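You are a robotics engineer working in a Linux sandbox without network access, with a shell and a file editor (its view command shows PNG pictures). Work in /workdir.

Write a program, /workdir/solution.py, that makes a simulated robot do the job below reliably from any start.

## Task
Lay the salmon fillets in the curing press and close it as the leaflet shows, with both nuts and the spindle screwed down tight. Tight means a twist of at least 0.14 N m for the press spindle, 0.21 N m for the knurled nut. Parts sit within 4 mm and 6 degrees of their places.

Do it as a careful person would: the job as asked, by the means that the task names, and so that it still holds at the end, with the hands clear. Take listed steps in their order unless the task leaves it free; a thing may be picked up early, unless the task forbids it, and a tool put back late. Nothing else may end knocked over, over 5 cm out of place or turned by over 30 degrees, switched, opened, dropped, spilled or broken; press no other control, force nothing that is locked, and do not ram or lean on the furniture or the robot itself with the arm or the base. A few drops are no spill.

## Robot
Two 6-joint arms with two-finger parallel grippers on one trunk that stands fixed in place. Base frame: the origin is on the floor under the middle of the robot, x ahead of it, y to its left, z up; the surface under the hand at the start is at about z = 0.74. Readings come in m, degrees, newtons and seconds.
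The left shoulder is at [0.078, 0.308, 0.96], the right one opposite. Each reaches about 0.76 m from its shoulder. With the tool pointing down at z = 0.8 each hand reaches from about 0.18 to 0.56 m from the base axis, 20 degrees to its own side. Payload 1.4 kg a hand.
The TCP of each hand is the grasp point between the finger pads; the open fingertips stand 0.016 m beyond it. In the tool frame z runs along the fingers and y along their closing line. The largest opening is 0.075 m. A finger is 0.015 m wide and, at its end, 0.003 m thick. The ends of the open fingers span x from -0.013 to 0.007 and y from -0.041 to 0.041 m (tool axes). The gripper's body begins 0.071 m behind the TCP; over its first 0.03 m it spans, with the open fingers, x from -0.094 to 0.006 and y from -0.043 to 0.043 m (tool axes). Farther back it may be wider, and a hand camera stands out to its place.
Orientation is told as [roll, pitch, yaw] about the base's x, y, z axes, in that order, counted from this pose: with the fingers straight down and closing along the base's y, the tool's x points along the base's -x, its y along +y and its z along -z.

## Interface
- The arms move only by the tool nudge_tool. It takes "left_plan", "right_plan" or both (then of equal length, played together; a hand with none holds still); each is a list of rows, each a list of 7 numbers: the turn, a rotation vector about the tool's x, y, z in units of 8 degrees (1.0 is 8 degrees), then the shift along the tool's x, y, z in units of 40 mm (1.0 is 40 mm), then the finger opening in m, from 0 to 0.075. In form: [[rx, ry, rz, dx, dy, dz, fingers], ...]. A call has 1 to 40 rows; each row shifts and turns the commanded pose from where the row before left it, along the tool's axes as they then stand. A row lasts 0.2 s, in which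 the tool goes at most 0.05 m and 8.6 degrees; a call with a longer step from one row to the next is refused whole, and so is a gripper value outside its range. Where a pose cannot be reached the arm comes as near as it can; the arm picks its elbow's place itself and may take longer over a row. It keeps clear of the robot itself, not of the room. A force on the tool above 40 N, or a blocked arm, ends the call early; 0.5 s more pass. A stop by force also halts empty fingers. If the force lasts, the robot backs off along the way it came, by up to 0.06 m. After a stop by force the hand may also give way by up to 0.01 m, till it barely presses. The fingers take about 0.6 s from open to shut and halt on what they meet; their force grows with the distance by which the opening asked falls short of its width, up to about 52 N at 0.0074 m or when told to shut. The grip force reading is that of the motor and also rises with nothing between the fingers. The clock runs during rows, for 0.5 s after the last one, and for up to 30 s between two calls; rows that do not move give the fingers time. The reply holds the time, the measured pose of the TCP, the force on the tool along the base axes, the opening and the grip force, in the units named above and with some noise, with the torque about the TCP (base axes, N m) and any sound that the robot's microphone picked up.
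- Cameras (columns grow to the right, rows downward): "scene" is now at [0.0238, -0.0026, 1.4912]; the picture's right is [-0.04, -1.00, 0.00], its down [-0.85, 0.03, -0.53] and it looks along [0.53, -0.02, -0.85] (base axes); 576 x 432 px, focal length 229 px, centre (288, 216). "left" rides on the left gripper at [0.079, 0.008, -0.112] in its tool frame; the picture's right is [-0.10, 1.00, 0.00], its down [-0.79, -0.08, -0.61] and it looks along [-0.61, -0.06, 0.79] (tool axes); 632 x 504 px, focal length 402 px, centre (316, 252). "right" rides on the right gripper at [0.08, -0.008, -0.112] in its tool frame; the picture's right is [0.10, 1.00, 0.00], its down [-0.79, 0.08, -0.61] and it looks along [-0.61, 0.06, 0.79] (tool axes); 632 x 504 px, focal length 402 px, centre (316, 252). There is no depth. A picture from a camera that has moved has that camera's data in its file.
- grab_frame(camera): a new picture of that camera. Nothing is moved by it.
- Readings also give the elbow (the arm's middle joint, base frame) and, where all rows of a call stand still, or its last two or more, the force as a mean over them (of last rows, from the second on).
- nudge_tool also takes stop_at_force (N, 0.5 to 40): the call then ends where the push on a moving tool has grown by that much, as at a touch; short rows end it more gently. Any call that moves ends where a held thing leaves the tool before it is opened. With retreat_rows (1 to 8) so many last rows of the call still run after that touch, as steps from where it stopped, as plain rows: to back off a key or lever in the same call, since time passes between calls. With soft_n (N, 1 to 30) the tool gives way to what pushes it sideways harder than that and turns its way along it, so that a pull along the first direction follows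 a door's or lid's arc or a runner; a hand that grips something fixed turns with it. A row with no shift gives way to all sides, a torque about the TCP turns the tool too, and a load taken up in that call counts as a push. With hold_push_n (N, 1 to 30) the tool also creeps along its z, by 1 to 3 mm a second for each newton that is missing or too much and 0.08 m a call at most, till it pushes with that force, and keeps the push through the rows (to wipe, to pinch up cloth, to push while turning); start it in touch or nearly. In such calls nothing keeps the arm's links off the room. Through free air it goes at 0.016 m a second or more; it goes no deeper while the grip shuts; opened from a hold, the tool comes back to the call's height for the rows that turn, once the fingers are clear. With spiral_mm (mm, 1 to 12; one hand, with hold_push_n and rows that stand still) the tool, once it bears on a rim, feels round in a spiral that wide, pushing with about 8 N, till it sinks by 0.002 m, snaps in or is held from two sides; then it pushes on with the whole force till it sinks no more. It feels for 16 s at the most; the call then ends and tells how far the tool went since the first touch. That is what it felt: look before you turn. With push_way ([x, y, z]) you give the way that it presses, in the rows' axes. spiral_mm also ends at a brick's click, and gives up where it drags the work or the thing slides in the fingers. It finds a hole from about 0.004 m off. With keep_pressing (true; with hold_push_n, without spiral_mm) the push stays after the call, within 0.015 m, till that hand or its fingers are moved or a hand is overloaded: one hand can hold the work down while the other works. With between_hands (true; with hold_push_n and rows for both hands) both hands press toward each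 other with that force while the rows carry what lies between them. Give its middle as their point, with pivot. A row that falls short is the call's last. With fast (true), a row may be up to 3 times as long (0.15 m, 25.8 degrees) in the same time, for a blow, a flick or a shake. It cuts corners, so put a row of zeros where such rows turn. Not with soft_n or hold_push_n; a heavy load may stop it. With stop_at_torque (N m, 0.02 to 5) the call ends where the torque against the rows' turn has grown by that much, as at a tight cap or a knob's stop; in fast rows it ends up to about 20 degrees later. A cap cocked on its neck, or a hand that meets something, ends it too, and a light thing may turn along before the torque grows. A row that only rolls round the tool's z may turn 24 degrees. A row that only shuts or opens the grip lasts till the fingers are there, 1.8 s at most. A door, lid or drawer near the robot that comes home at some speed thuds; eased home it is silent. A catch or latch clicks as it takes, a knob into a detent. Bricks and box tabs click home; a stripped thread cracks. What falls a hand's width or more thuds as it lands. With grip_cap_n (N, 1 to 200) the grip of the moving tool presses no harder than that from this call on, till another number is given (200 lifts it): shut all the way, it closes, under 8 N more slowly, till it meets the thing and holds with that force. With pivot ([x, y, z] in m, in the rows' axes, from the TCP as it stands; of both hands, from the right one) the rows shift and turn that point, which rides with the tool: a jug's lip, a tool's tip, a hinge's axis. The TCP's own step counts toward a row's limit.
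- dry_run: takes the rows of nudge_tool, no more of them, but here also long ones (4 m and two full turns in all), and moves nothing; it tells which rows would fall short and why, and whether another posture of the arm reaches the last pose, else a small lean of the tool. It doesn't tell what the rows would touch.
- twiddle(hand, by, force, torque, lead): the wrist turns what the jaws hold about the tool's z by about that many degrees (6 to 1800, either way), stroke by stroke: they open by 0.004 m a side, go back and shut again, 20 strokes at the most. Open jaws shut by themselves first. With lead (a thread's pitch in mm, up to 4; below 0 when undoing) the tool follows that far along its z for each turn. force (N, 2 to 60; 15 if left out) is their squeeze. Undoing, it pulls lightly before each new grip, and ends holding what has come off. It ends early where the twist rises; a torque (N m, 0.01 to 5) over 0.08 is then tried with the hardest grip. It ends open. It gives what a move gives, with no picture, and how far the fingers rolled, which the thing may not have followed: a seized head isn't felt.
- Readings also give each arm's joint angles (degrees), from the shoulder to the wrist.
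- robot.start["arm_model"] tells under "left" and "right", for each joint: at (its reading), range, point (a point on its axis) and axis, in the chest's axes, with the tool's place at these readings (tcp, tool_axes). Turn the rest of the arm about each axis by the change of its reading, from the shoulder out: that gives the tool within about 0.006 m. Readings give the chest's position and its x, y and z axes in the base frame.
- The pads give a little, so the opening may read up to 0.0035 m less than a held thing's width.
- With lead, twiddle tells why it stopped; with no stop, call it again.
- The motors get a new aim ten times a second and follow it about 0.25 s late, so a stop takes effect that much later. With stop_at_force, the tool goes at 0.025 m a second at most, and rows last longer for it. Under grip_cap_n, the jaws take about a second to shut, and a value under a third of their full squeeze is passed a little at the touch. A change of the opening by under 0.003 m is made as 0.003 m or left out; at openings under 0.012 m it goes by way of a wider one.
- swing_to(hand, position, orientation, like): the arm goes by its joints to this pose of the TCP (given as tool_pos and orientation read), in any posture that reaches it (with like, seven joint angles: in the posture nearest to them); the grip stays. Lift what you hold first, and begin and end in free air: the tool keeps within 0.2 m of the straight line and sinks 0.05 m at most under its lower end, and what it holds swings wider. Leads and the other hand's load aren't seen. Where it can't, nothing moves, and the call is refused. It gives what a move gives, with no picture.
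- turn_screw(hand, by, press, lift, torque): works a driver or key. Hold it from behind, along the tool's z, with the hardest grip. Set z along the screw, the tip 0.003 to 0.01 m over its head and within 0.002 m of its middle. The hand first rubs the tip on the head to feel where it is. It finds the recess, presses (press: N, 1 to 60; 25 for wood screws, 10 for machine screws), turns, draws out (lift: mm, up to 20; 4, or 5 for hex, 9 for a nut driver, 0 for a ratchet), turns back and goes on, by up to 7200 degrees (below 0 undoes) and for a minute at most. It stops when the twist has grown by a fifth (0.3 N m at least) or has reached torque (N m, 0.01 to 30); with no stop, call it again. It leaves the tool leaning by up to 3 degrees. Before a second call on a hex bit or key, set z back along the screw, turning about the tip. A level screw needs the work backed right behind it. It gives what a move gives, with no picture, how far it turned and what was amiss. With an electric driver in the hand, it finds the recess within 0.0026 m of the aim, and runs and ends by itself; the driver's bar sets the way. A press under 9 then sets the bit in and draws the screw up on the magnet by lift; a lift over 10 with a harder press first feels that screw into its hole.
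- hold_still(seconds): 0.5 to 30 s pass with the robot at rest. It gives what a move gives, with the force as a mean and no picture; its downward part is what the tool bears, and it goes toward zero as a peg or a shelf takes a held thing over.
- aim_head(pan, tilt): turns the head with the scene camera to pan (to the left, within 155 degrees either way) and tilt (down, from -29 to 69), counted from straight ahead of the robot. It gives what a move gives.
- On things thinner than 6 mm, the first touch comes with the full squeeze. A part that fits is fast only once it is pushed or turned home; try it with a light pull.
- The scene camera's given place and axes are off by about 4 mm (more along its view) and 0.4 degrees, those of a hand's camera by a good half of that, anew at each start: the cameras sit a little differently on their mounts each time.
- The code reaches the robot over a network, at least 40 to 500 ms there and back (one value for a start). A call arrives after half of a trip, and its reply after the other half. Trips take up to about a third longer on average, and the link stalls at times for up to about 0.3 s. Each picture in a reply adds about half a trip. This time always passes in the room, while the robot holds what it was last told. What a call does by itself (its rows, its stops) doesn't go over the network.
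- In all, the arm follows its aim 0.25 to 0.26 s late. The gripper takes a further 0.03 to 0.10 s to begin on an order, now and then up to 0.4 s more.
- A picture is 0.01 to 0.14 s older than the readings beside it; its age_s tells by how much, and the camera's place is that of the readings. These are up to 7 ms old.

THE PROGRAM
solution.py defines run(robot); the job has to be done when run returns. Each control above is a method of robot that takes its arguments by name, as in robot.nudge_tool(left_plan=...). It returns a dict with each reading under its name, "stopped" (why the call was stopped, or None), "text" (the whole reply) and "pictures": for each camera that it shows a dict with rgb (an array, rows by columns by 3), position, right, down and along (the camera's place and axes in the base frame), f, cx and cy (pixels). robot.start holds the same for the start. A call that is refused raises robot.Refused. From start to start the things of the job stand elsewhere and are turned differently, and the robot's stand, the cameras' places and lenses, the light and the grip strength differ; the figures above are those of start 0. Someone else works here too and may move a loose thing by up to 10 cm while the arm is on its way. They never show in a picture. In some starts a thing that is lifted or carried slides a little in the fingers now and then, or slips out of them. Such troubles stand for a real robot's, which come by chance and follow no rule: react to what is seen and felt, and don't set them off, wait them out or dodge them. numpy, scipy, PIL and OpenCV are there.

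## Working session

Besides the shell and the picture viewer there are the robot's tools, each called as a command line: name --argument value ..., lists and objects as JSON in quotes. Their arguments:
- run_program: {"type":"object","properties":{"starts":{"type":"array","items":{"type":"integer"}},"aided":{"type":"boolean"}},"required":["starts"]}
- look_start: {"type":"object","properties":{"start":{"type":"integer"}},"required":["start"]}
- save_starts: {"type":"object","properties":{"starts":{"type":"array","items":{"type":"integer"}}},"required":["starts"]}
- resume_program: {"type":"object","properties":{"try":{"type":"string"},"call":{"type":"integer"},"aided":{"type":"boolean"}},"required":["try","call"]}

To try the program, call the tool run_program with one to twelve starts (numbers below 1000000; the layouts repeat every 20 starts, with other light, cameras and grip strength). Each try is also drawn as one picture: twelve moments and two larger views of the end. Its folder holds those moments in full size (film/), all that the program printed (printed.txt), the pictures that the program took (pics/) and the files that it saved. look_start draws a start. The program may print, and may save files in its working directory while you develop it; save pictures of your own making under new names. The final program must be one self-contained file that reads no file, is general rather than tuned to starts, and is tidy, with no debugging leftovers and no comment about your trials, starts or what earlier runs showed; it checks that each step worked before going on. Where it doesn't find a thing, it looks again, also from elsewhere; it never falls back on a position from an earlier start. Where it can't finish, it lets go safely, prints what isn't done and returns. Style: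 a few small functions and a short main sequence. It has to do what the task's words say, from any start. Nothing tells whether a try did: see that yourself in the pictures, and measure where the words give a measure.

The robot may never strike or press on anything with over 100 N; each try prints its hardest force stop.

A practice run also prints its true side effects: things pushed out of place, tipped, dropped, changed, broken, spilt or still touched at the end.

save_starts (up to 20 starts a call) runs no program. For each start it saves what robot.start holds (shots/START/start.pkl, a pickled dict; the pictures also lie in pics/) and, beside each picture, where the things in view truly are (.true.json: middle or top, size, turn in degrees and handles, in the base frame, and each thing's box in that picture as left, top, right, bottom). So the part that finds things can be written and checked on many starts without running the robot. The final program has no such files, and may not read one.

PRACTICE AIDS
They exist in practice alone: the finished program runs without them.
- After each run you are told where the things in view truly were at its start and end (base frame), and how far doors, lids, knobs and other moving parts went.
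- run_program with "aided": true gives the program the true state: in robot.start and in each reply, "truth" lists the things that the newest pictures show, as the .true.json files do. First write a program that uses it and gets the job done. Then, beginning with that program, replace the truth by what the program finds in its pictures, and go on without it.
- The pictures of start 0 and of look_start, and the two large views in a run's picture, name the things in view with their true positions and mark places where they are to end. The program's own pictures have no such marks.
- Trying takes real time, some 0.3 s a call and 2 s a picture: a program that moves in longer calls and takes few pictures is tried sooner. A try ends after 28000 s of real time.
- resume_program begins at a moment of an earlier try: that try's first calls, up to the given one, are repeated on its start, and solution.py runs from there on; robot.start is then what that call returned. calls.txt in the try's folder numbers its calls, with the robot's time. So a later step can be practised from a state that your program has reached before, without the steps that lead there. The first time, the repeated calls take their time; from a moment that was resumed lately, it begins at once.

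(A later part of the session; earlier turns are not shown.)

```bash
cd /workdir && ls && wc -l src/* && cat ed.py build.sh && cat src/a_geom.py src/c_arm.py
```

```text
base.py
body.pkl
build.sh
cal.py
calib.pkl
dev.py
dims.py
e1.py
e2.py
e3.py
ed.py
errs.py
finger.pkl
hue.pkl
kin.py
lg.sh
lib.py
lk.py
m.sh
main0.py
mock.py
mont.py
mount.pkl
o1.txt
o2.txt
pics
rec.py
rp.py
runs
shots
slips.py
solution.py
src
src_v1
src_v2
src_v3
src_v4
src_v5
src_v6
src_v7
st.sh
start0
surv.pkl
t1.py
t10.py
t11.py
t12.py
t13.py
t14.py
t15.py
t16.py
t17.py
t18.py
t19.py
t2.py
t20.py
t21.py
t22.py
t23.py
t24.py
t26.py
t27.py
t28.py
t29.py
t3.py
t30.py
t31.py
t32.py
t33.py
t34.py
t35.py
t36.py
t37.py
t38.py
t39.py
t4.py
t40.py
t41.py
t42.py
t43.npy
t43.py
t44.py
t45.py
t46.py
t47.py
t48.py
t49.py
t5.py
t50.py
t51.py
t52.py
t53.py
t54.py
t55.py
t56.py
t6.py
t7.py
t8.py
t9.py
tr.py
track.py
vis.py
x0.py
x1.py
x10.py
x11.py
x12.py
x2.py
x3.py
x4.py
x5.py
x6.py
x7.py
x8.py
x9.py
  244 src/a_geom.py
  254 src/b_see.py
  131 src/c_arm.py
  209 src/d_world.py
  145 src/e_move.py
  334 src/f_plan.py
  154 src/g_cell.py
  214 src/h_skill.py
  105 src/i_screw.py
  103 src/m_main.py
 1893 total
def sub(f,a,b,n=1):
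    f=f if '/' in f or f.endswith('.py') else [p for p in __import__('glob').glob('/workdir/src/*.py') if p.split('/')[-1].startswith(f)][0]
    s=open(f).read(); assert a in s,(f,a); open(f,'w').write(s.replace(a,b) if n==0 else s.replace(a,b,n))
def span(f,a,b,new):
    f=f if '/' in f or f.endswith('.py') else [p for p in __import__('glob').glob('/workdir/src/*.py') if p.split('/')[-1].startswith(f)][0]
    s=open(f).read(); i=s.index(a); j=s.index(b,i) if b else len(s); open(f,'w').write(s[:i]+new+s[j:])
#!/bin/bash
# build.sh [experiment.py]: dev build; with "final" the plain program
cd /workdir
if [ "$1" = final ]; then cat src/*.py > solution.py; else (echo "import os; os.environ['OMP_NUM_THREADS']=os.environ['OPENBLAS_NUM_THREADS']='1'"; cat src/*.py dev.py $1) > solution.py; fi
python3 -c "import ast;ast.parse(open('solution.py').read())" && wc -l solution.py
"""Packs the curing press as its leaflet shows and screws it down.

Every part has a small solid model. Its outline is fitted in the pictures, and one Kalman filter keeps the
parts' poses together with the arms' own errors. Grips and paths are chosen by reach and clearance.
Poses are 4x4 matrices in the base frame, lengths are metres (mm in the tables) and angles degrees.
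"""
import collections
import contextlib
import copy
import functools
import itertools

import cv2
import numpy as np
from numpy.linalg import inv, norm, solve
from scipy.spatial import KDTree
from scipy.spatial.transform import Rotation

TABLE = .74
UP = np.array([0, 0, 1.])
DOWNWARD = np.diag([-1., 1., -1., 1.])


class Trouble(Exception):
    """A step did not work."""


# ---------------------------------------------------------------- poses

def frame(R=np.eye(3), p=(0, 0, 0)):
    T = np.eye(4)
    T[:3, :3], T[:3, 3] = R, p
    return T


def shift(x=0., y=0., z=0.):
    return frame(p=(x, y, z))


def spin(axis, degrees):
    T = np.eye(4)
    i, j = {'x': (1, 2), 'y': (2, 0), 'z': (0, 1)}[axis]
    T[i, i] = T[j, j] = np.cos(np.radians(degrees))
    T[j, i] = np.sin(np.radians(degrees))
    T[i, j] = -T[j, i]
    return T


def twist(x):
    """The pose for a shift x[:3] and a rotation vector x[3:] in radians."""
    return frame(cv2.Rodrigues(np.array(x[3:], float))[0], x[:3])


def untwist(T):
    return np.r_[T[:3, 3], Rotation.from_matrix(T[:3, :3]).as_rotvec()]


def adjoint(T):
    R = T[:3, :3]
    return np.block([[R, np.cross(T[:3, 3], R.T).T], [0 * R, R]])


def apply(T, points):
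    return np.asarray(points) @ T[:3, :3].T + T[:3, 3]


def heading(v):
    return np.degrees(np.arctan2(v[1], v[0]))


def wrap(degrees, period=360):
    return (degrees + period / 2) % period - period / 2


def lean(T):
    return np.degrees(np.arccos(np.clip(T[2, 2], -1, 1)))


def level(T, z):
    """T set flat at the height z."""
    return shift(T[0, 3], T[1, 3], z) @ spin('z', heading(T[:3, 0]))


def between(A, B, steps):
    """Even steps from A, left out, to B."""
    x = untwist(inv(A) @ B)
    return [A @ twist(x * i / steps) for i in range(1, steps + 1)]


def hand_pose(p, azimuth, tilt, roll=0.):
    """The tool at p, leaning from straight down by tilt toward the azimuth, and rolled about itself."""
    return shift(*p) @ spin('z', azimuth) @ spin('y', -tilt) @ spin('z', roll) @ DOWNWARD


def spread(mm, degrees):
    """Standard deviations of a pose."""
    return np.r_[np.ones(3) * mm / 1000, np.radians(np.ones(3) * degrees)]


# ---------------------------------------------------------------- models of the parts

Piece = collections.namedtuple('Piece', 'size marks rounding')


def slab(a, b, z0, z1, marks, r=0., x=0., y=0., rounding=0.):
    """An a by b prism with corners rounded by r and rims by the rounding. Its marks: s solid, t top rim,
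    b bottom rim, v sides, h rim of a hole, o only the outline shows, k six lobes."""
    return Piece(np.array([x, y, a / 2, b / 2, r, z0, z1]) / 1000, marks, rounding / 1000)


def drum(d, z0, z1, marks, x=0., rounding=0., y=0.):
    return slab(d, d, z0, z1, marks, d / 2, x, y, rounding)


def contour(x, y, a, b, r):
    arc = np.linspace(0, np.pi / 2, 8 if r else 1)
    corners = np.array([[1, 1], [-1, 1], [-1, -1], [1, -1]]) * [a - r, b - r] + [x, y]
    points = np.vstack([c + r * np.c_[np.cos(arc + k * np.pi / 2), np.sin(arc + k * np.pi / 2)]
                        for k, c in enumerate(corners)])
    return points[norm(points - np.roll(points, 1, 0), axis=1) > 1e-6]


def edges_of(size, marks, radius):
    """Rows of point, direction, the two faces' normals, whether it shows only as an outline, and its radius."""
    x, y, a, b, r, z0, z1 = size
    ring = contour(x, y, a - radius, b - radius, r - radius)
    if 'k' in marks:
        angles = np.radians(np.arange(0, 360, 7.5))[:, None]
        ring = np.c_[np.cos(angles), np.sin(angles)] * (a - radius + .0014 * np.cos(6 * angles))
    z0, z1 = z0 + radius, z1 - radius
    sides = np.roll(ring, -1, 0) - ring
    normals = np.c_[sides[:, 1], -sides[:, 0], 0 * sides[:, 0]] / norm(sides, axis=1)[:, None]
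    lines = []
    for p, side, n, before in zip(ring, sides, normals, np.roll(normals, 1, 0)):
        if 't' in marks or 'h' in marks:
            lines.append((np.r_[p, z1], np.r_[side, 0], UP, UP if 'h' in marks else n, 'o' in marks))
        if 'b' in marks:
            lines.append((np.r_[p, z0], np.r_[side, 0], -UP, n, 'o' in marks))
        if 'v' in marks:
            lines.append((np.r_[p, z0], UP * (z1 - z0), before, n, r > 0))
    return [np.r_[p + d * (i + .5) / count, d / norm(d), n1, n2, smooth, radius]
            for p, d, n1, n2, smooth in lines for count in [max(1, round(norm(d) / .002))] for i in range(count)]


def faces_of(size):
    """The planes that bound a solid, with a sphere round it."""
    x, y, a, b, r, z0, z1 = size
    angles = np.arange(0, 2 * np.pi, np.pi / (10 if r else 2))
    n = np.c_[np.cos(angles), np.sin(angles), 0 * angles]
    offsets = n[:, :2] @ [x, y] + abs(n[:, :2]) @ [a - r, b - r] + r
    return (np.vstack([n, UP, -UP]), np.r_[offsets, z1, -z0],
            np.array([x, y, (z0 + z1) / 2]), norm([a, b, (z1 - z0) / 2]))


def skin_of(size, step):
    """Points on a solid's top, bottom and sides."""
    x, y, a, b, r, z0, z1 = size
    axes = [np.linspace(lo, hi, 2 + int((hi - lo) / step)) for lo, hi in ((-a, a), (-b, b), (z0, z1))]
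    points = np.array(list(itertools.product(*axes)))
    points = points[(abs(points[:, 0]) == a) | (abs(points[:, 1]) == b) | np.isin(points[:, 2], (z0, z1))]
    core = np.clip(points[:, :2], [r - a, r - b], [a - r, b - r])
    out = points[:, :2] - core
    points[:, :2] = core + out * np.minimum(1, r / (norm(out, axis=1, keepdims=True) + 1e-9)) + [x, y]
    return points


class Kind:
    """A sort of part: its colour, its model and how rough that is (mm), the turn after which it looks the
    same (0 if round), and the ways in which it can lie on the table."""

    def __init__(self, name, colour, pieces, period=180, rough=.15, rests=(np.eye(4),)):
        self.name, self.colour, self.period, self.rough, self.rests = name, colour, period, rough, rests
        self.body, self.bears = pieces[0].size, pieces[0].size[2] > .04
        self.edges = np.array([row for piece in pieces for row in edges_of(*piece)])
        self.solids = np.array([piece.size for piece in pieces if 's' in piece.marks])
        self.faces = [faces_of(size) for size in self.solids]
        self.radius = max(norm(centre) + r for _, _, centre, r in self.faces)
        self.skin = np.vstack([skin_of(size, max(.01, self.radius / 15)) for size in self.solids])
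        x, y, a, b, r, z0, z1 = self.body
        self.core = np.random.default_rng(0).permutation(
            skin_of((x, y, .9 * a, .9 * b, .9 * r, (z0 + z1) / 2, (z0 + z1) / 2), a / 4))[:80]
        self.box = (self.skin.max(0) + self.skin.min(0)) / 2, np.ptp(self.skin, axis=0) / 2

    def stances(self):
        """The poses in which it may lie at a spot."""
        step = np.clip(.7 / self.radius, 4, 15)
        return [spin('z', turn) @ rest for rest in self.rests
                for turn in np.arange(0, 360 if lean(rest) else self.period or 1, step)
                if self is not LEAFLET or abs(wrap(turn)) < 15]

    def distance(self, points):
        """Signed distance of points in the part's frame from the part."""
        x, y, a, b, r, z0, z1 = self.solids.T[:, :, None]
        dx, dy = abs(points[:, 0] - x) - a + r, abs(points[:, 1] - y) - b + r
        flat = np.hypot(np.maximum(dx, 0), np.maximum(dy, 0)) + np.minimum(np.maximum(dx, dy), 0) - r
        dz = np.maximum(points[:, 2] - z1, z0 - points[:, 2])
        return (np.hypot(np.maximum(flat, 0), np.maximum(dz, 0)) + np.minimum(np.maximum(flat, dz), 0)).min(0)

    def hides(self, eye, points):
        """Which points the part hides from the eye, all in the part's frame."""
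        hidden = np.zeros(len(points), bool)
        length = norm(points - eye, axis=1)
        rays = (points - eye) / length[:, None]
        for normals, offsets, centre, radius in self.faces:
            k = np.flatnonzero(norm(centre - eye) ** 2 - (rays @ (centre - eye)) ** 2 < radius ** 2)
            slope = rays[k] @ normals.T + 1e-12
            t = (offsets - .0003 - normals @ eye) / slope
            enter, leave = np.where(slope < 0, t, 0).max(1), np.where(slope > 0, t, 9).min(1)
            hidden[k] |= enter < np.minimum(leave, length[k] - .0005)
        return hidden


ENDS = (-1, 1)
STUD_X = 118
BASE = Kind('press base', 'wood', [
    slab(280, 150, 3.6, 24, 'stbv', 2.4, rounding=2.4),
    *(drum(17.9, 24, 128.2, 'stbv', s * STUD_X) for s in ENDS),
    *(drum(7.7, 128.2, 163, 'sv', s * STUD_X) for s in ENDS),
    *(drum(7.3, 24, 28, 'sbv', s * x, y=y) for s in ENDS for x, y in ((97.4, 0), (60, 64.5), (60, -64.5)))])
DISH = Kind('curing dish', 'blue', [
    slab(184, 118, 5, 35.5, 'tv', 10), slab(180, 113.2, 0, 35.6, 'h', 8.3), slab(180, 114, 0, 4, 's', 9),
    *(slab(170, 2.4, 2, 35.5, 's', y=s * 57.5) for s in ENDS),
    *(slab(2.4, 104, 2, 35.5, 's', x=s * 90.5) for s in ENDS)], rough=.6)
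RACK = Kind('drain rack', 'white', [
    slab(172.2, 106.3, 0, 8.3, 'st'), *(slab(5, 79.4, 0, 8.3, 'h', x=16 * i) for i in range(-4, 5)),
    *(slab(3, 32, 8.3, 58, 'stv', x=s * 84) for s in ENDS)])
SACHET = Kind('juniper sachet', 'linen', [slab(70, 22.3, -.3, 18.3, 'stbvo', 7.8, rounding=7.8)], rough=.4)
FILLET = Kind('salmon fillet', 'salmon', [
    slab(93, 47.2, 0, 26.8, 'stvo', 7.9, rounding=2.8), slab(94, 48.3, .9, 26, 'bo', 8.2, rounding=1.6)], rough=.7)
LEMON = Kind('lemon slice', 'yellow', [drum(41.7, .3, 9.7, 'stbv')], 0, .25)
CUCUMBER = Kind('cucumber slice', 'green', [drum(40.9, .3, 9.8, 'stbv')], 0, .25)
PLATE = Kind('press plate', 'white', [slab(156, 103.8, .6, 7.4, 'stbv'), drum(27, 7.4, 25.9, 'stbv')])
CAP = Kind('thrust cap', 'steel', [drum(37.3, .2, 14.1, 'stbv')], 0)
BEAM = Kind('press beam', 'wood', [
    slab(272, 38.1, .4, 20, 'stbv'), drum(12.5, 0, 20, 'h'), *(drum(9, 0, 20, 'h', s * STUD_X) for s in ENDS)])
COLLAR = Kind('collar', 'red', [drum(27.7, 1, 8.9, 'stbv'), drum(8.8, 0, 8.9, 'h')], 0, .25)
NUT = Kind('knurled nut', 'brass', [drum(29.6, 5.1, 16.1, 'stbv'), drum(8.1, 0, 16.1, 'h'), drum(16, 0, 5, 's')], 0)
LYING = shift(-.06, 0, .0058) @ spin('y', 74)
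SPINDLE = Kind('press spindle', 'black', [
    drum(44.9, 59.3, 74, 'stbvok', rounding=2.3), drum(22, 50.1, 59.3, 'sbvo'), drum(11.5, -1, 50.1, 'sbvo', rounding=1.8)],
    60, .4, (LYING, np.eye(4)))
BLOCK = Kind('spindle block', 'wood', [slab(60, 60, 0, 33.8, 'stbv'), drum(13.3, 0, 33.8, 'h')], 90, .3)
BOARD = Kind('cutting board', 'blue salmon yellow green', [slab(260, 125, 0, 8, 'st', 3)], rough=1.2)
LEAFLET = Kind('leaflet', 'white', [slab(297, 420, -4, 0, 'st', x=148.5)], 360, 6, (shift(z=.004) @ spin('y', -60),))


# ---------------------------------------------------------------- the arms

JOINT_RANGE = np.array([[-148, -88, 2, -88, 2, -118.], [66, 118, 154, 88, 178, 118.]])
MOUNTS = {'left': twist([.08, .0089, -.1116, -.4961, -.5473, 1.6017]),
          'right': twist([.0798, -.0078, -.1115, -.5331, -.4835, 1.4154])}
OPEN = .075
FINGER_Z = np.array([16, 12, 6, 0, -8, -20, -32, -44, -56, -71.])
FINGER_THICK = np.array([2.75, 3.5, 4.5, 5.6, 6.9, 11.2, 16.3, 21.2, 25.8, 30])
FINGER_BACK = np.array([-3, -7.6, -13.4, -18.5, -25.5, -36.3, -47.5, -58, -72, -92])
HAND = [skin_of(piece.size, 1) for piece in (slab(104, 100, -240, -62, '', x=-44), slab(95, 36, -130, -95, '', x=47))]


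def finger(width, side):
    """The four corners of each section of a finger, in the tool's frame."""
    inner = .15 + np.maximum(0, -FINGER_Z) * .065
    corners = ((6.8, FINGER_THICK), (6.8, inner), (FINGER_BACK, inner), (FINGER_BACK, .7 * inner + .3 * FINGER_THICK))
    return np.stack([np.c_[x + 0 * y, side * (y + 500 * width), FINGER_Z] for x, y in corners], 1) / 1000


class Chain:
    """An arm's kinematics, with the errors between what its motors read and where its hand is:
    joint offsets, sag under its weight, a shift and turn of the whole arm, and a rest that fades as it moves."""
    REST = spread(.7, .17)
    SIGMA = np.r_[np.radians([.7, .7, .7, 3, 3, 3]), np.radians([.1, .15, .7, 1]), spread(9, .6), REST]

    def __init__(self, name, belief):
        belief.add(self, self.SIGMA)
        self.belief, self.name, self.side, self.white = belief, name, 1 if name == 'left' else -1, None
        self.error, self.mount = np.zeros(len(self.SIGMA)), MOUNTS[name]
        self.shoulder = np.array([.06, .3 * self.side, .96])
        self.q, self.width = np.zeros(6), OPEN

    def links(self, q):
        s = self.side
        steps = (shift(*self.shoulder) @ spin('z', -s * q[0]), shift(.02) @ spin('y', q[1]),
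                 shift(z=.264) @ spin('y', q[2] - 90), shift(.245, 0, .06) @ spin('y', q[3] - 90),
                 shift(z=-.074) @ spin('x', s * (q[4] - 90)), spin('z', s * q[5]), shift(-.044, 0, -.1663) @ DOWNWARD)
        return np.array(list(itertools.accumulate(steps, np.matmul)))

    def axes(self, links):
        """Each joint's motion as a twist about the origin, in columns."""
        a = links[range(6), :3, [2, 1, 1, 1, 0, 2]] * np.array([-1, 1, 1, 1, 1, 1])[:, None]
        a[[0, 4, 5]] *= self.side
        return np.c_[np.cross(links[:6, :3, 3], a), a].T

    def solve(self, T):
        """The joint angles that read as T, and the reach to spare."""
        wrist = apply(T, [-.044, 0, -.1663]) - self.shoulder
        azimuth = heading(wrist)
        M = spin('z', -azimuth) @ T @ DOWNWARD
        pitch, yaw, roll = np.arctan2(M[0, 2], M[2, 2]), -np.arcsin(M[1, 2]), np.arctan2(M[1, 0], M[1, 1])
        out, up = norm(wrist[:2]) - .02 + .074 * np.sin(pitch), wrist[2] + .074 * np.cos(pitch)
        upper, fore, span = .264, np.hypot(.245, .06), np.hypot(out, up)
        bend = np.arccos(np.clip((span ** 2 - upper ** 2 - fore ** 2) / (2 * upper * fore), -1, 1))
        q1 = np.arctan2(out, up) - np.arctan2(fore * np.sin(bend), upper + fore * np.cos(bend))
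        q2 = bend + np.arctan2(.06, .245)
        q = np.degrees([0, q1, q2, pitch + np.pi - q1 - q2, np.pi / 2 + self.side * yaw, self.side * roll])
        q[0] = -self.side * azimuth
        return q, upper + fore - span

    def weight(self, q):
        """The torque of the arm's weight on the shoulder, elbow and first two wrist joints."""
        links = self.links(q)
        p = links[:, :3, 3]
        centres = np.array([(p[1] + p[2]) / 2, (p[2] + p[3]) / 2, (p[3] + p[4]) / 2, p[4] * .55 + p[6] * .45])
        forces = np.outer([1.3, 1, .45, 1.1], -9.8 * UP)
        loads = np.cumsum(np.c_[forces, np.cross(centres, forces)][::-1], 0)[::-1]
        return (self.axes(links)[:, 1:5].T * loads).sum(1)

    def slack(self, q):
        return np.degrees(self.error[:6] + np.r_[0, self.error[6:10] * self.weight(q), 0])

    def stance(self):
        return shift(*self.shoulder) @ twist(self.error[10:16]) @ shift(*-self.shoulder)

    def true_pose(self, q):
        return self.stance() @ self.links(q + self.slack(q))[6] @ twist(self.error[16:])

    def joints(self, T):
        """The readings at which the tool truly is at T, or None if it cannot get there."""
        q, spare = self.solve(inv(self.stance()) @ T @ twist(-self.error[16:]))
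        if spare < .002:
            return None
        q = q - self.slack(q - np.degrees(self.error[:6]))
        return q if q[2] > 22 and (q > JOINT_RANGE[0] + 2).all() and (q < JOINT_RANGE[1] - 2).all() else None

    @property
    def tool(self):
        return self.true_pose(self.q)

    pose = tool

    @property
    def camera(self):
        return self.tool @ self.mount

    def take_place(self, told):
        self.q = self.solve(told @ inv(MOUNTS[self.name]))[0]

    def sensitivity(self):
        axes = self.axes(self.links(self.q + self.slack(self.q)))
        return np.c_[axes, axes[:, 1:5] * self.weight(self.q), adjoint(shift(*self.shoulder)), adjoint(self.tool)]

    def correct(self, step):
        self.error += step

    def mask_hand(self, view):
        bodies = [np.vstack(pair) for side in ENDS for f in [finger(self.width, side)] for pair in zip(f, f[1:])]
        if view.owner is self:
            half = max(.046, self.width / 2 + .03)
            bodies.append([(.006, side * half, z) for side in ENDS for z in (-.0615, -.13)])
        else:
            bodies += HAND
        for body in bodies:
            points = apply(inv(view.owner.camera) @ self.tool, body)
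            if points[:, 2].min() > .015:
                view.cover(points)

    def find_mount(self, view):
        """Where the camera truly sits, from the open fingers in its picture."""
        lines = [line for side in ENDS for f in [finger(OPEN, side)] for line in (f[:-1, 0], f[1:-2, 2], f[0, :2])]
        points = np.array([a + (b - a) * t for line in lines for a, b in zip(line, line[1:]) for t in np.arange(.06, 1, .125)])
        along = np.repeat([(b - a) / norm(b - a) for line in lines for a, b in zip(line, line[1:])], 8, 0)
        C = inv(MOUNTS[self.name])
        k = view.pixels(apply(C, points))[:, 1] < 365
        A = adjoint(MOUNTS[self.name])
        fit = view.fit(points[k], along[k], C, A @ np.diag(spread(2.2, .1) ** 2) @ A.T)
        self.mount = inv(C @ twist(fit.error))
        return fit.share
```

```bash
cd /workdir && cat src/h_skill.py src/m_main.py
```

```text
# ---------------------------------------------------------------- taking and putting

# Soft parts are squeezed no harder (N) and no narrower than this. Fitted parts go on or into another with little play.
SOFT = {FILLET: (5, .045), LEMON: (4, .0387), CUCUMBER: (4, .039), SACHET: (5, 0)}
FITTED = (CAP, BEAM, COLLAR, NUT, SPINDLE)
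CROSS = np.array([[1, 0, 0], [-1, 0, 0], [0, 1, 0], [0, -1, 0]])
FINGERTIPS = [0, 0, .01] + .025 * CROSS
DITHER = [(0, 0), (0, 0), (.001, 0), (-.0005, .0009), (-.0005, -.0009), (-.0015, 0), (.0008, .0013), (.0008, -.0013)]


def confirm(cell, arm, thing):
    """Looks whether the thing still lies where it was."""
    before = thing.pose
    share = cell.look(arm, thing).get(thing)
    if share is not None and share < .45 and not thing.carrier:
        cell.world.forget(thing)
        raise Trouble(f'the {thing.kind.name} is not where it was')
    if thing.kind.distance(apply(inv(before) @ thing.pose, thing.kind.skin)).max() > .008:
        raise Trouble(f'the {thing.kind.name} has moved')


def inspect(cell, thing):
    """Takes a close look at a thing, with the hand that is there already or else the one on its side."""
    arm = cell.out if norm(cell.out.tool[:3, 3] - thing.pose[:3, 3]) < .2 else cell.arms[int(thing.pose[1, 3] < cell.base.pose[1, 3])]
    cell.park(arm.other)
    cell.out = arm
    cell.watch(arm, thing)
    confirm(cell, arm, thing)


def approach(cell, arm, thing, tool, opening, stops=(0,)):
    """Brings the tool down to a pose that counts from the thing, with a look and a trim at some heights over it."""
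    cell.go(arm, above(arm, thing.pose @ tool, HOVER), opening)
    confirm(cell, arm, thing)
    arm.trim(above(arm, thing.pose @ tool, HOVER), FINGERTIPS, .0022)
    for height in stops:
        arm.glide(above(arm, thing.pose @ tool, height), .008)
        confirm(cell, arm, thing)
        arm.trim(above(arm, thing.pose @ tool, height), FINGERTIPS, .0015)


def rise(arm, height=HOVER):
    arm.follow(climb(arm, arm.tool, arm.tool[2, 3] + height) or [arm.q], .01)


def take(cell, thing, grip):
    arm, (squeeze, shut) = grip.arm, SOFT.get(thing.kind, (200, 0))
    narrow = grip.opening < grip.width + .01
    approach(cell, arm, thing, grip.tool, grip.opening, (grip.depth + .005, 0) if narrow else (0,))
    arm.jaws(shut, grip_cap_n=squeeze)
    cell.world.attach(thing, arm, grip.site)
    arm.load, arm.grip, arm.origin = thing, grip, arm.tool
    rise(arm, HOVER + .015 * (thing.kind is SPINDLE))
    check_hold(cell, arm)


def check_hold(cell, arm, witness=False):
    """Measures how the load sits in the hand; the other hand may watch too."""
    thing = arm.load
    cell.world.unsettle(thing, .3, 1.5)
    shares = [cell.look(eye).get(thing) for eye in (arm, arm.other)[:1 + witness]]
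    if not arm.holding or max([share for share in shares if share is not None], default=1) < .45:
        raise Trouble(f'the {thing.kind.name} is not in the hand as it should be')


def align(cell, arm, goal, within):
    """Brings the load to a pose, which is reckoned anew after each look."""
    thing = arm.load
    for _ in range(3):
        check_hold(cell, arm, True)
        tool, corners = goal() @ inv(thing.place), apply(thing.place, CROSS * np.maximum(thing.kind.box[1], .02))
        miss = norm(arm.miss(tool, corners), axis=1).max()
        arm.trim(tool, corners, within)
        if miss < within + .002:
            return


def release(cell, arm, z=None):
    """Opens as far as there is room and leaves the load to rest, at the height z if that is known."""
    thing, space = arm.load, Space(cell.world, arm)
    pose, arm.load = thing.pose, None
    if z is None:
        cell.world.lay(thing, pose, 2, 3)
    else:
        cell.world.hand_over(thing, None, level(pose, z), spread((1.2, 1.2, .6), (.6, .6, 1.5)))
    arm.let_go(arm.grip.width + max(gap for gap in (.005, .009, .014)
                                    if gap < .006 or space.clearances(arm.q, arm.grip.width + gap).min() > .7))
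    rise(arm)


def feel(cell, arm, goal, mouth, aside, depth):
    """Lines the load up over the goal and lets a point of it sink that much deeper, with a small wiggle."""
    thing = arm.load
    arm.glide(shift(z=.005) @ goal() @ inv(thing.place), .004)
    align(cell, arm, lambda: shift(*aside, .005) @ goal(), .0014)
    way = apply(goal(), mouth) - apply(thing.pose, mouth) + [*aside, 0]
    wiggle = [depth * np.array([.05 * i * np.cos(i), .05 * i * np.sin(i), -.3 - .07 * i]) for i in range(9)]
    arm.creep(apply(thing.place, mouth), way + [(0, 0, .002), (0, 0, 0), *wiggle, (0, 0, -depth)])
    cell.world.unsettle(cell.base, .7, .7)
    check_hold(cell, arm, True)


def peck(cell, arm, goal, mouth):
    """Lets a point of the load find into its fit, which it enters with the load at the goal.
    While it still rides high, the hand tries again a little aside."""
    for aside in DITHER:
        feel(cell, arm, goal, mouth, aside, .006)
        if (apply(arm.load.pose, mouth) - apply(goal(), mouth))[2] < -.002:
            return
    raise Trouble(f'the {arm.load.kind.name} does not go on')


def sinks(cell, arm, seat):
    """Lowers the load to just over its seat. Gives whether all of it came down."""
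    thing = arm.load
    arm.glide(seat(.0025) @ inv(thing.place), .005, True)
    check_hold(cell, arm, True)
    return (apply(inv(seat(0)) @ thing.pose, thing.kind.skin) - thing.kind.skin)[:, 2].max() < .009


def lower(cell, arm, seat, entry):
    """Lowers the load into a loose fit; where it rides on the rim, it is lifted and lined up anew."""
    thing = arm.load
    for _ in range(3):
        arm.glide(seat(entry + .006) @ inv(thing.place), .006)
        align(cell, arm, lambda: seat(entry + .006), .0013)
        if sinks(cell, arm, seat):
            corners = apply(thing.place, CROSS * np.maximum(thing.kind.box[1], .02))
            return arm.trim(seat(.002) @ inv(thing.place), corners, .0016)
    raise Trouble(f'the {thing.kind.name} does not go down')


def put(cell, arm, task):
    """Lowers the load to its seat while the other hand watches."""
    thing, turn = arm.load, arm.grip.final @ inv(arm.grip.tool)

    def seat(z):
        return shift(z=z) @ task.goal() @ turn
    cell.go(arm, seat(task.hover) @ inv(thing.place))
    check_hold(cell, arm)
    ahead = [arm.joints(seat(0) @ spin('z', turn) @ inv(thing.place)) for turn in (0, -30, -60)[:3 if thing.kind is NUT else 1]]
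    arm.ahead = [q for q in ahead if q is not None]
    cell.watch(arm.other, thing)
    arm.ahead = []
    align(cell, arm, lambda: seat(task.hover), .0025)
    q = arm.joints(seat(.002) @ inv(thing.place))
    if q is None or Space(cell.world, arm).clearances(q, arm.grip.width).min() < .3:
        raise Trouble(f'the {thing.kind.name} has shifted in the hand')
    if thing.kind is NUT:
        start_thread(cell, arm, seat)
        return release(cell, arm, thing.pose[2, 3])
    if thing.kind in FITTED:
        far = STUD_X / 1000 * (1 if arm.grip.tool[0, 3] < 0 else -1)
        for x in (far, -far) if thing.kind is BEAM else (0,):
            peck(cell, arm, lambda: seat(task.entry) @ shift(x) @ spin('y', 2.2 * np.sign(x)) @ shift(-x), [x, 0, 0])
        any(sinks(cell, arm, seat) for _ in range(3))
    else:
        lower(cell, arm, seat, task.entry)
    release(cell, arm, seat(0)[2, 3])
    cell.look(arm.other)


def set_down(cell, arm, task):
    """Lays the load on a free part of the table, or failing that back where it was taken."""
    thing = arm.load
    try:
        spot = free_spot(cell.world, arm, task)
        cell.go(arm, above(arm, spot @ inv(thing.place), .02))
        cell.world.unsettle(thing, .3, 1.5)
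        cell.look(arm)
        arm.glide(spot @ inv(thing.place), .006, True)
    except Trouble:
        if not still_held(cell, arm):
            raise
        cell.go(arm, above(arm, arm.origin, HOVER))
        arm.glide(shift(z=.002) @ arm.origin, .006, True)
    release(cell, arm)


def draw(cell, thing):
    """Draws a thing that cannot be gripped closer with the closed fingertips."""
    arm, catch, legs, end = choose_pull(cell.world, cell.arms, thing)
    tool = inv(thing.pose) @ catch
    approach(cell, arm, thing, tool, 0, (.004,))
    down = shift(z=-.006 if thing.kind is BEAM else -.004) @ thing.pose @ tool
    arm.follow(arm.line(down, *(shift(*move) @ down for move in np.cumsum(legs, 0))), .007, True)
    rise(arm)
    cell.world.lay(thing, end, 10, 10)
    cell.world.forget(thing)
    cell.world.find(arm.view(), thing, end[:3, 3])


def still_held(cell, arm):
    """Whether the load is there after a trouble. If it doesn't show, the fingers feel for it; a lost one is forgotten."""
    thing = arm.load
    if cell.look(arm).get(thing, 0) < .6:
        arm.jaws(0)
    if not arm.holding:
        arm.load = None
        cell.world.lay(thing, level(thing.pose, TABLE), 10, 10)
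        cell.world.forget(thing)
    return arm.holding


def empty_hands(cell, task):
    """Gets both hands empty after a trouble. A load that has reached its place stays there."""
    for arm in cell.arms:
        if arm.load and still_held(cell, arm):
            if task.met_by(arm.load):
                release(cell, arm, arm.load.pose[2, 3])
            else:
                set_down(cell, arm, task)


# ---------------------------------------------------------------- the job

class Task:
    """A part's seat on its support (mm), the height over it at which the part enters, and the twist that it needs.
    A screw's seat is where its thread begins."""

    def __init__(self, kind, support, x, y, z, turn=0, entry=0, torque=0):
        self.kind, self.support, self.seat = kind, support, shift(x / 1000, y / 1000, z / 1000) @ spin('z', turn)
        self.entry, self.hover, self.torque = entry / 1000, max(entry + 15, 30) / 1000, torque
        self.thing, self.tried = None, []

    def goal(self):
        return self.support.pose @ self.seat

    def met_by(self, thing, within=.003):
        """Whether the thing is in this place. A fitted part is when it has come down."""
        off = inv(self.goal()) @ thing.pose
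        height = max(off[2, 3], 0) if self.torque else abs(off[2, 3])
        turn = wrap(heading(off[:3, 0]), 180) * (self.kind.period == 180)
        return norm(off[:2, 3]) < within * (1 + (self.kind in FITTED)) and height < within and abs(turn) < 4.5 and lean(off) < 5


def leaflet(cell):
    """The leaflet's steps, each with its parts."""
    base, plate = cell.base, cell.stock[STOCK.index(PLATE)]
    return [[Task(DISH, base, 0, 0, 24, entry=6)], [Task(RACK, base, 0, 0, 28, entry=32)],
            [*(Task(FILLET, base, end * 46.5, 0, 36, 90) for end in ENDS), Task(SACHET, base, 0, 0, 36, 90, 22)],
            [Task(kind, base, x, y, 62) for kind, x, y in
             ((CUCUMBER, 46, -23), (LEMON, -46, -23), (LEMON, 46, 23), (CUCUMBER, -46, 23))],
            [Task(PLATE, base, 0, 0, 72, entry=14)], [Task(CAP, plate, 0, 0, 17.5, entry=8.5)],
            [Task(BEAM, base, 0, 0, 128.2, entry=36)],
            [Task(COLLAR, base, end * STUD_X, 0, 148.2, entry=16) for end in ENDS],
            [Task(NUT, base, end * STUD_X, 0, 164, torque=.21) for end in ENDS],
            [Task(SPINDLE, base, 0, 0, 128.2, entry=20, torque=.14)]]


def advance(cell, thing, task):
    """Puts the thing in its place, or if no grip allows that, somewhere handier."""
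    world, pose = cell.world, thing.pose
    if grip := choose(world, thing, pose, placings(world, cell.arms, thing, pose, task)):
        take(cell, thing, grip)
        task.tried.append((grip.arm, grip.final))
        put(cell, grip.arm, task)
    elif grip := choose(world, thing, pose, grips(cell.arms, thing.kind, pose, True)):
        take(cell, thing, grip)
        set_down(cell, grip.arm, task)
    else:
        draw(cell, thing)


def install(cell, task):
    """Works at a part until a look shows it in its place."""
    if task.thing and task.met_by(task.thing, .0038):
        return
    thing, task.thing = task.thing, None
    if thing:
        cell.world.hand_over(thing, None, thing.pose, spread(1, 1))
    for _ in range(16):
        try:
            empty_hands(cell, task)
            thing = cell.locate(task.kind, task.goal()[:3, 3])
            inspect(cell, thing)
            if task.met_by(thing, .003 if len(task.tried) < 3 else .0036):
                task.thing = thing
                return cell.world.hand_over(thing, cell.base, thing.pose, spread(.5, .5))
            advance(cell, thing, task)
        except Trouble as trouble:
            print(f'{task.kind.name}: {trouble}')
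    empty_hands(cell, task)
    raise Trouble(f'the {task.kind.name} is not in its place')


def fasten(cell, task):
    """Works at a screw until it is tight."""
    for _ in range(4):
        install(cell, task)
        try:
            return tighten(cell, task)
        except Trouble as trouble:
            print(f'{task.kind.name}: {trouble}')
    raise Trouble(f'the {task.kind.name} is not tight')


def run(robot):
    cell = Cell(robot)
    steps = leaflet(cell)
    try:
        cell.survey()
        while steps:
            # Twice round, as a part may nudge its neighbour.
            for task in steps[0] * 2:
                install(cell, task)
            for task in steps[0]:
                if task.torque:
                    fasten(cell, task)
            steps.pop(0)
        print('The press is packed and screwed down.')
    except Trouble as trouble:
        print(f'Stopped, as {trouble}. Not done:', ', '.join(task.kind.name for step in steps for task in step))
    with contextlib.suppress(Trouble):
        cell.clear()
```

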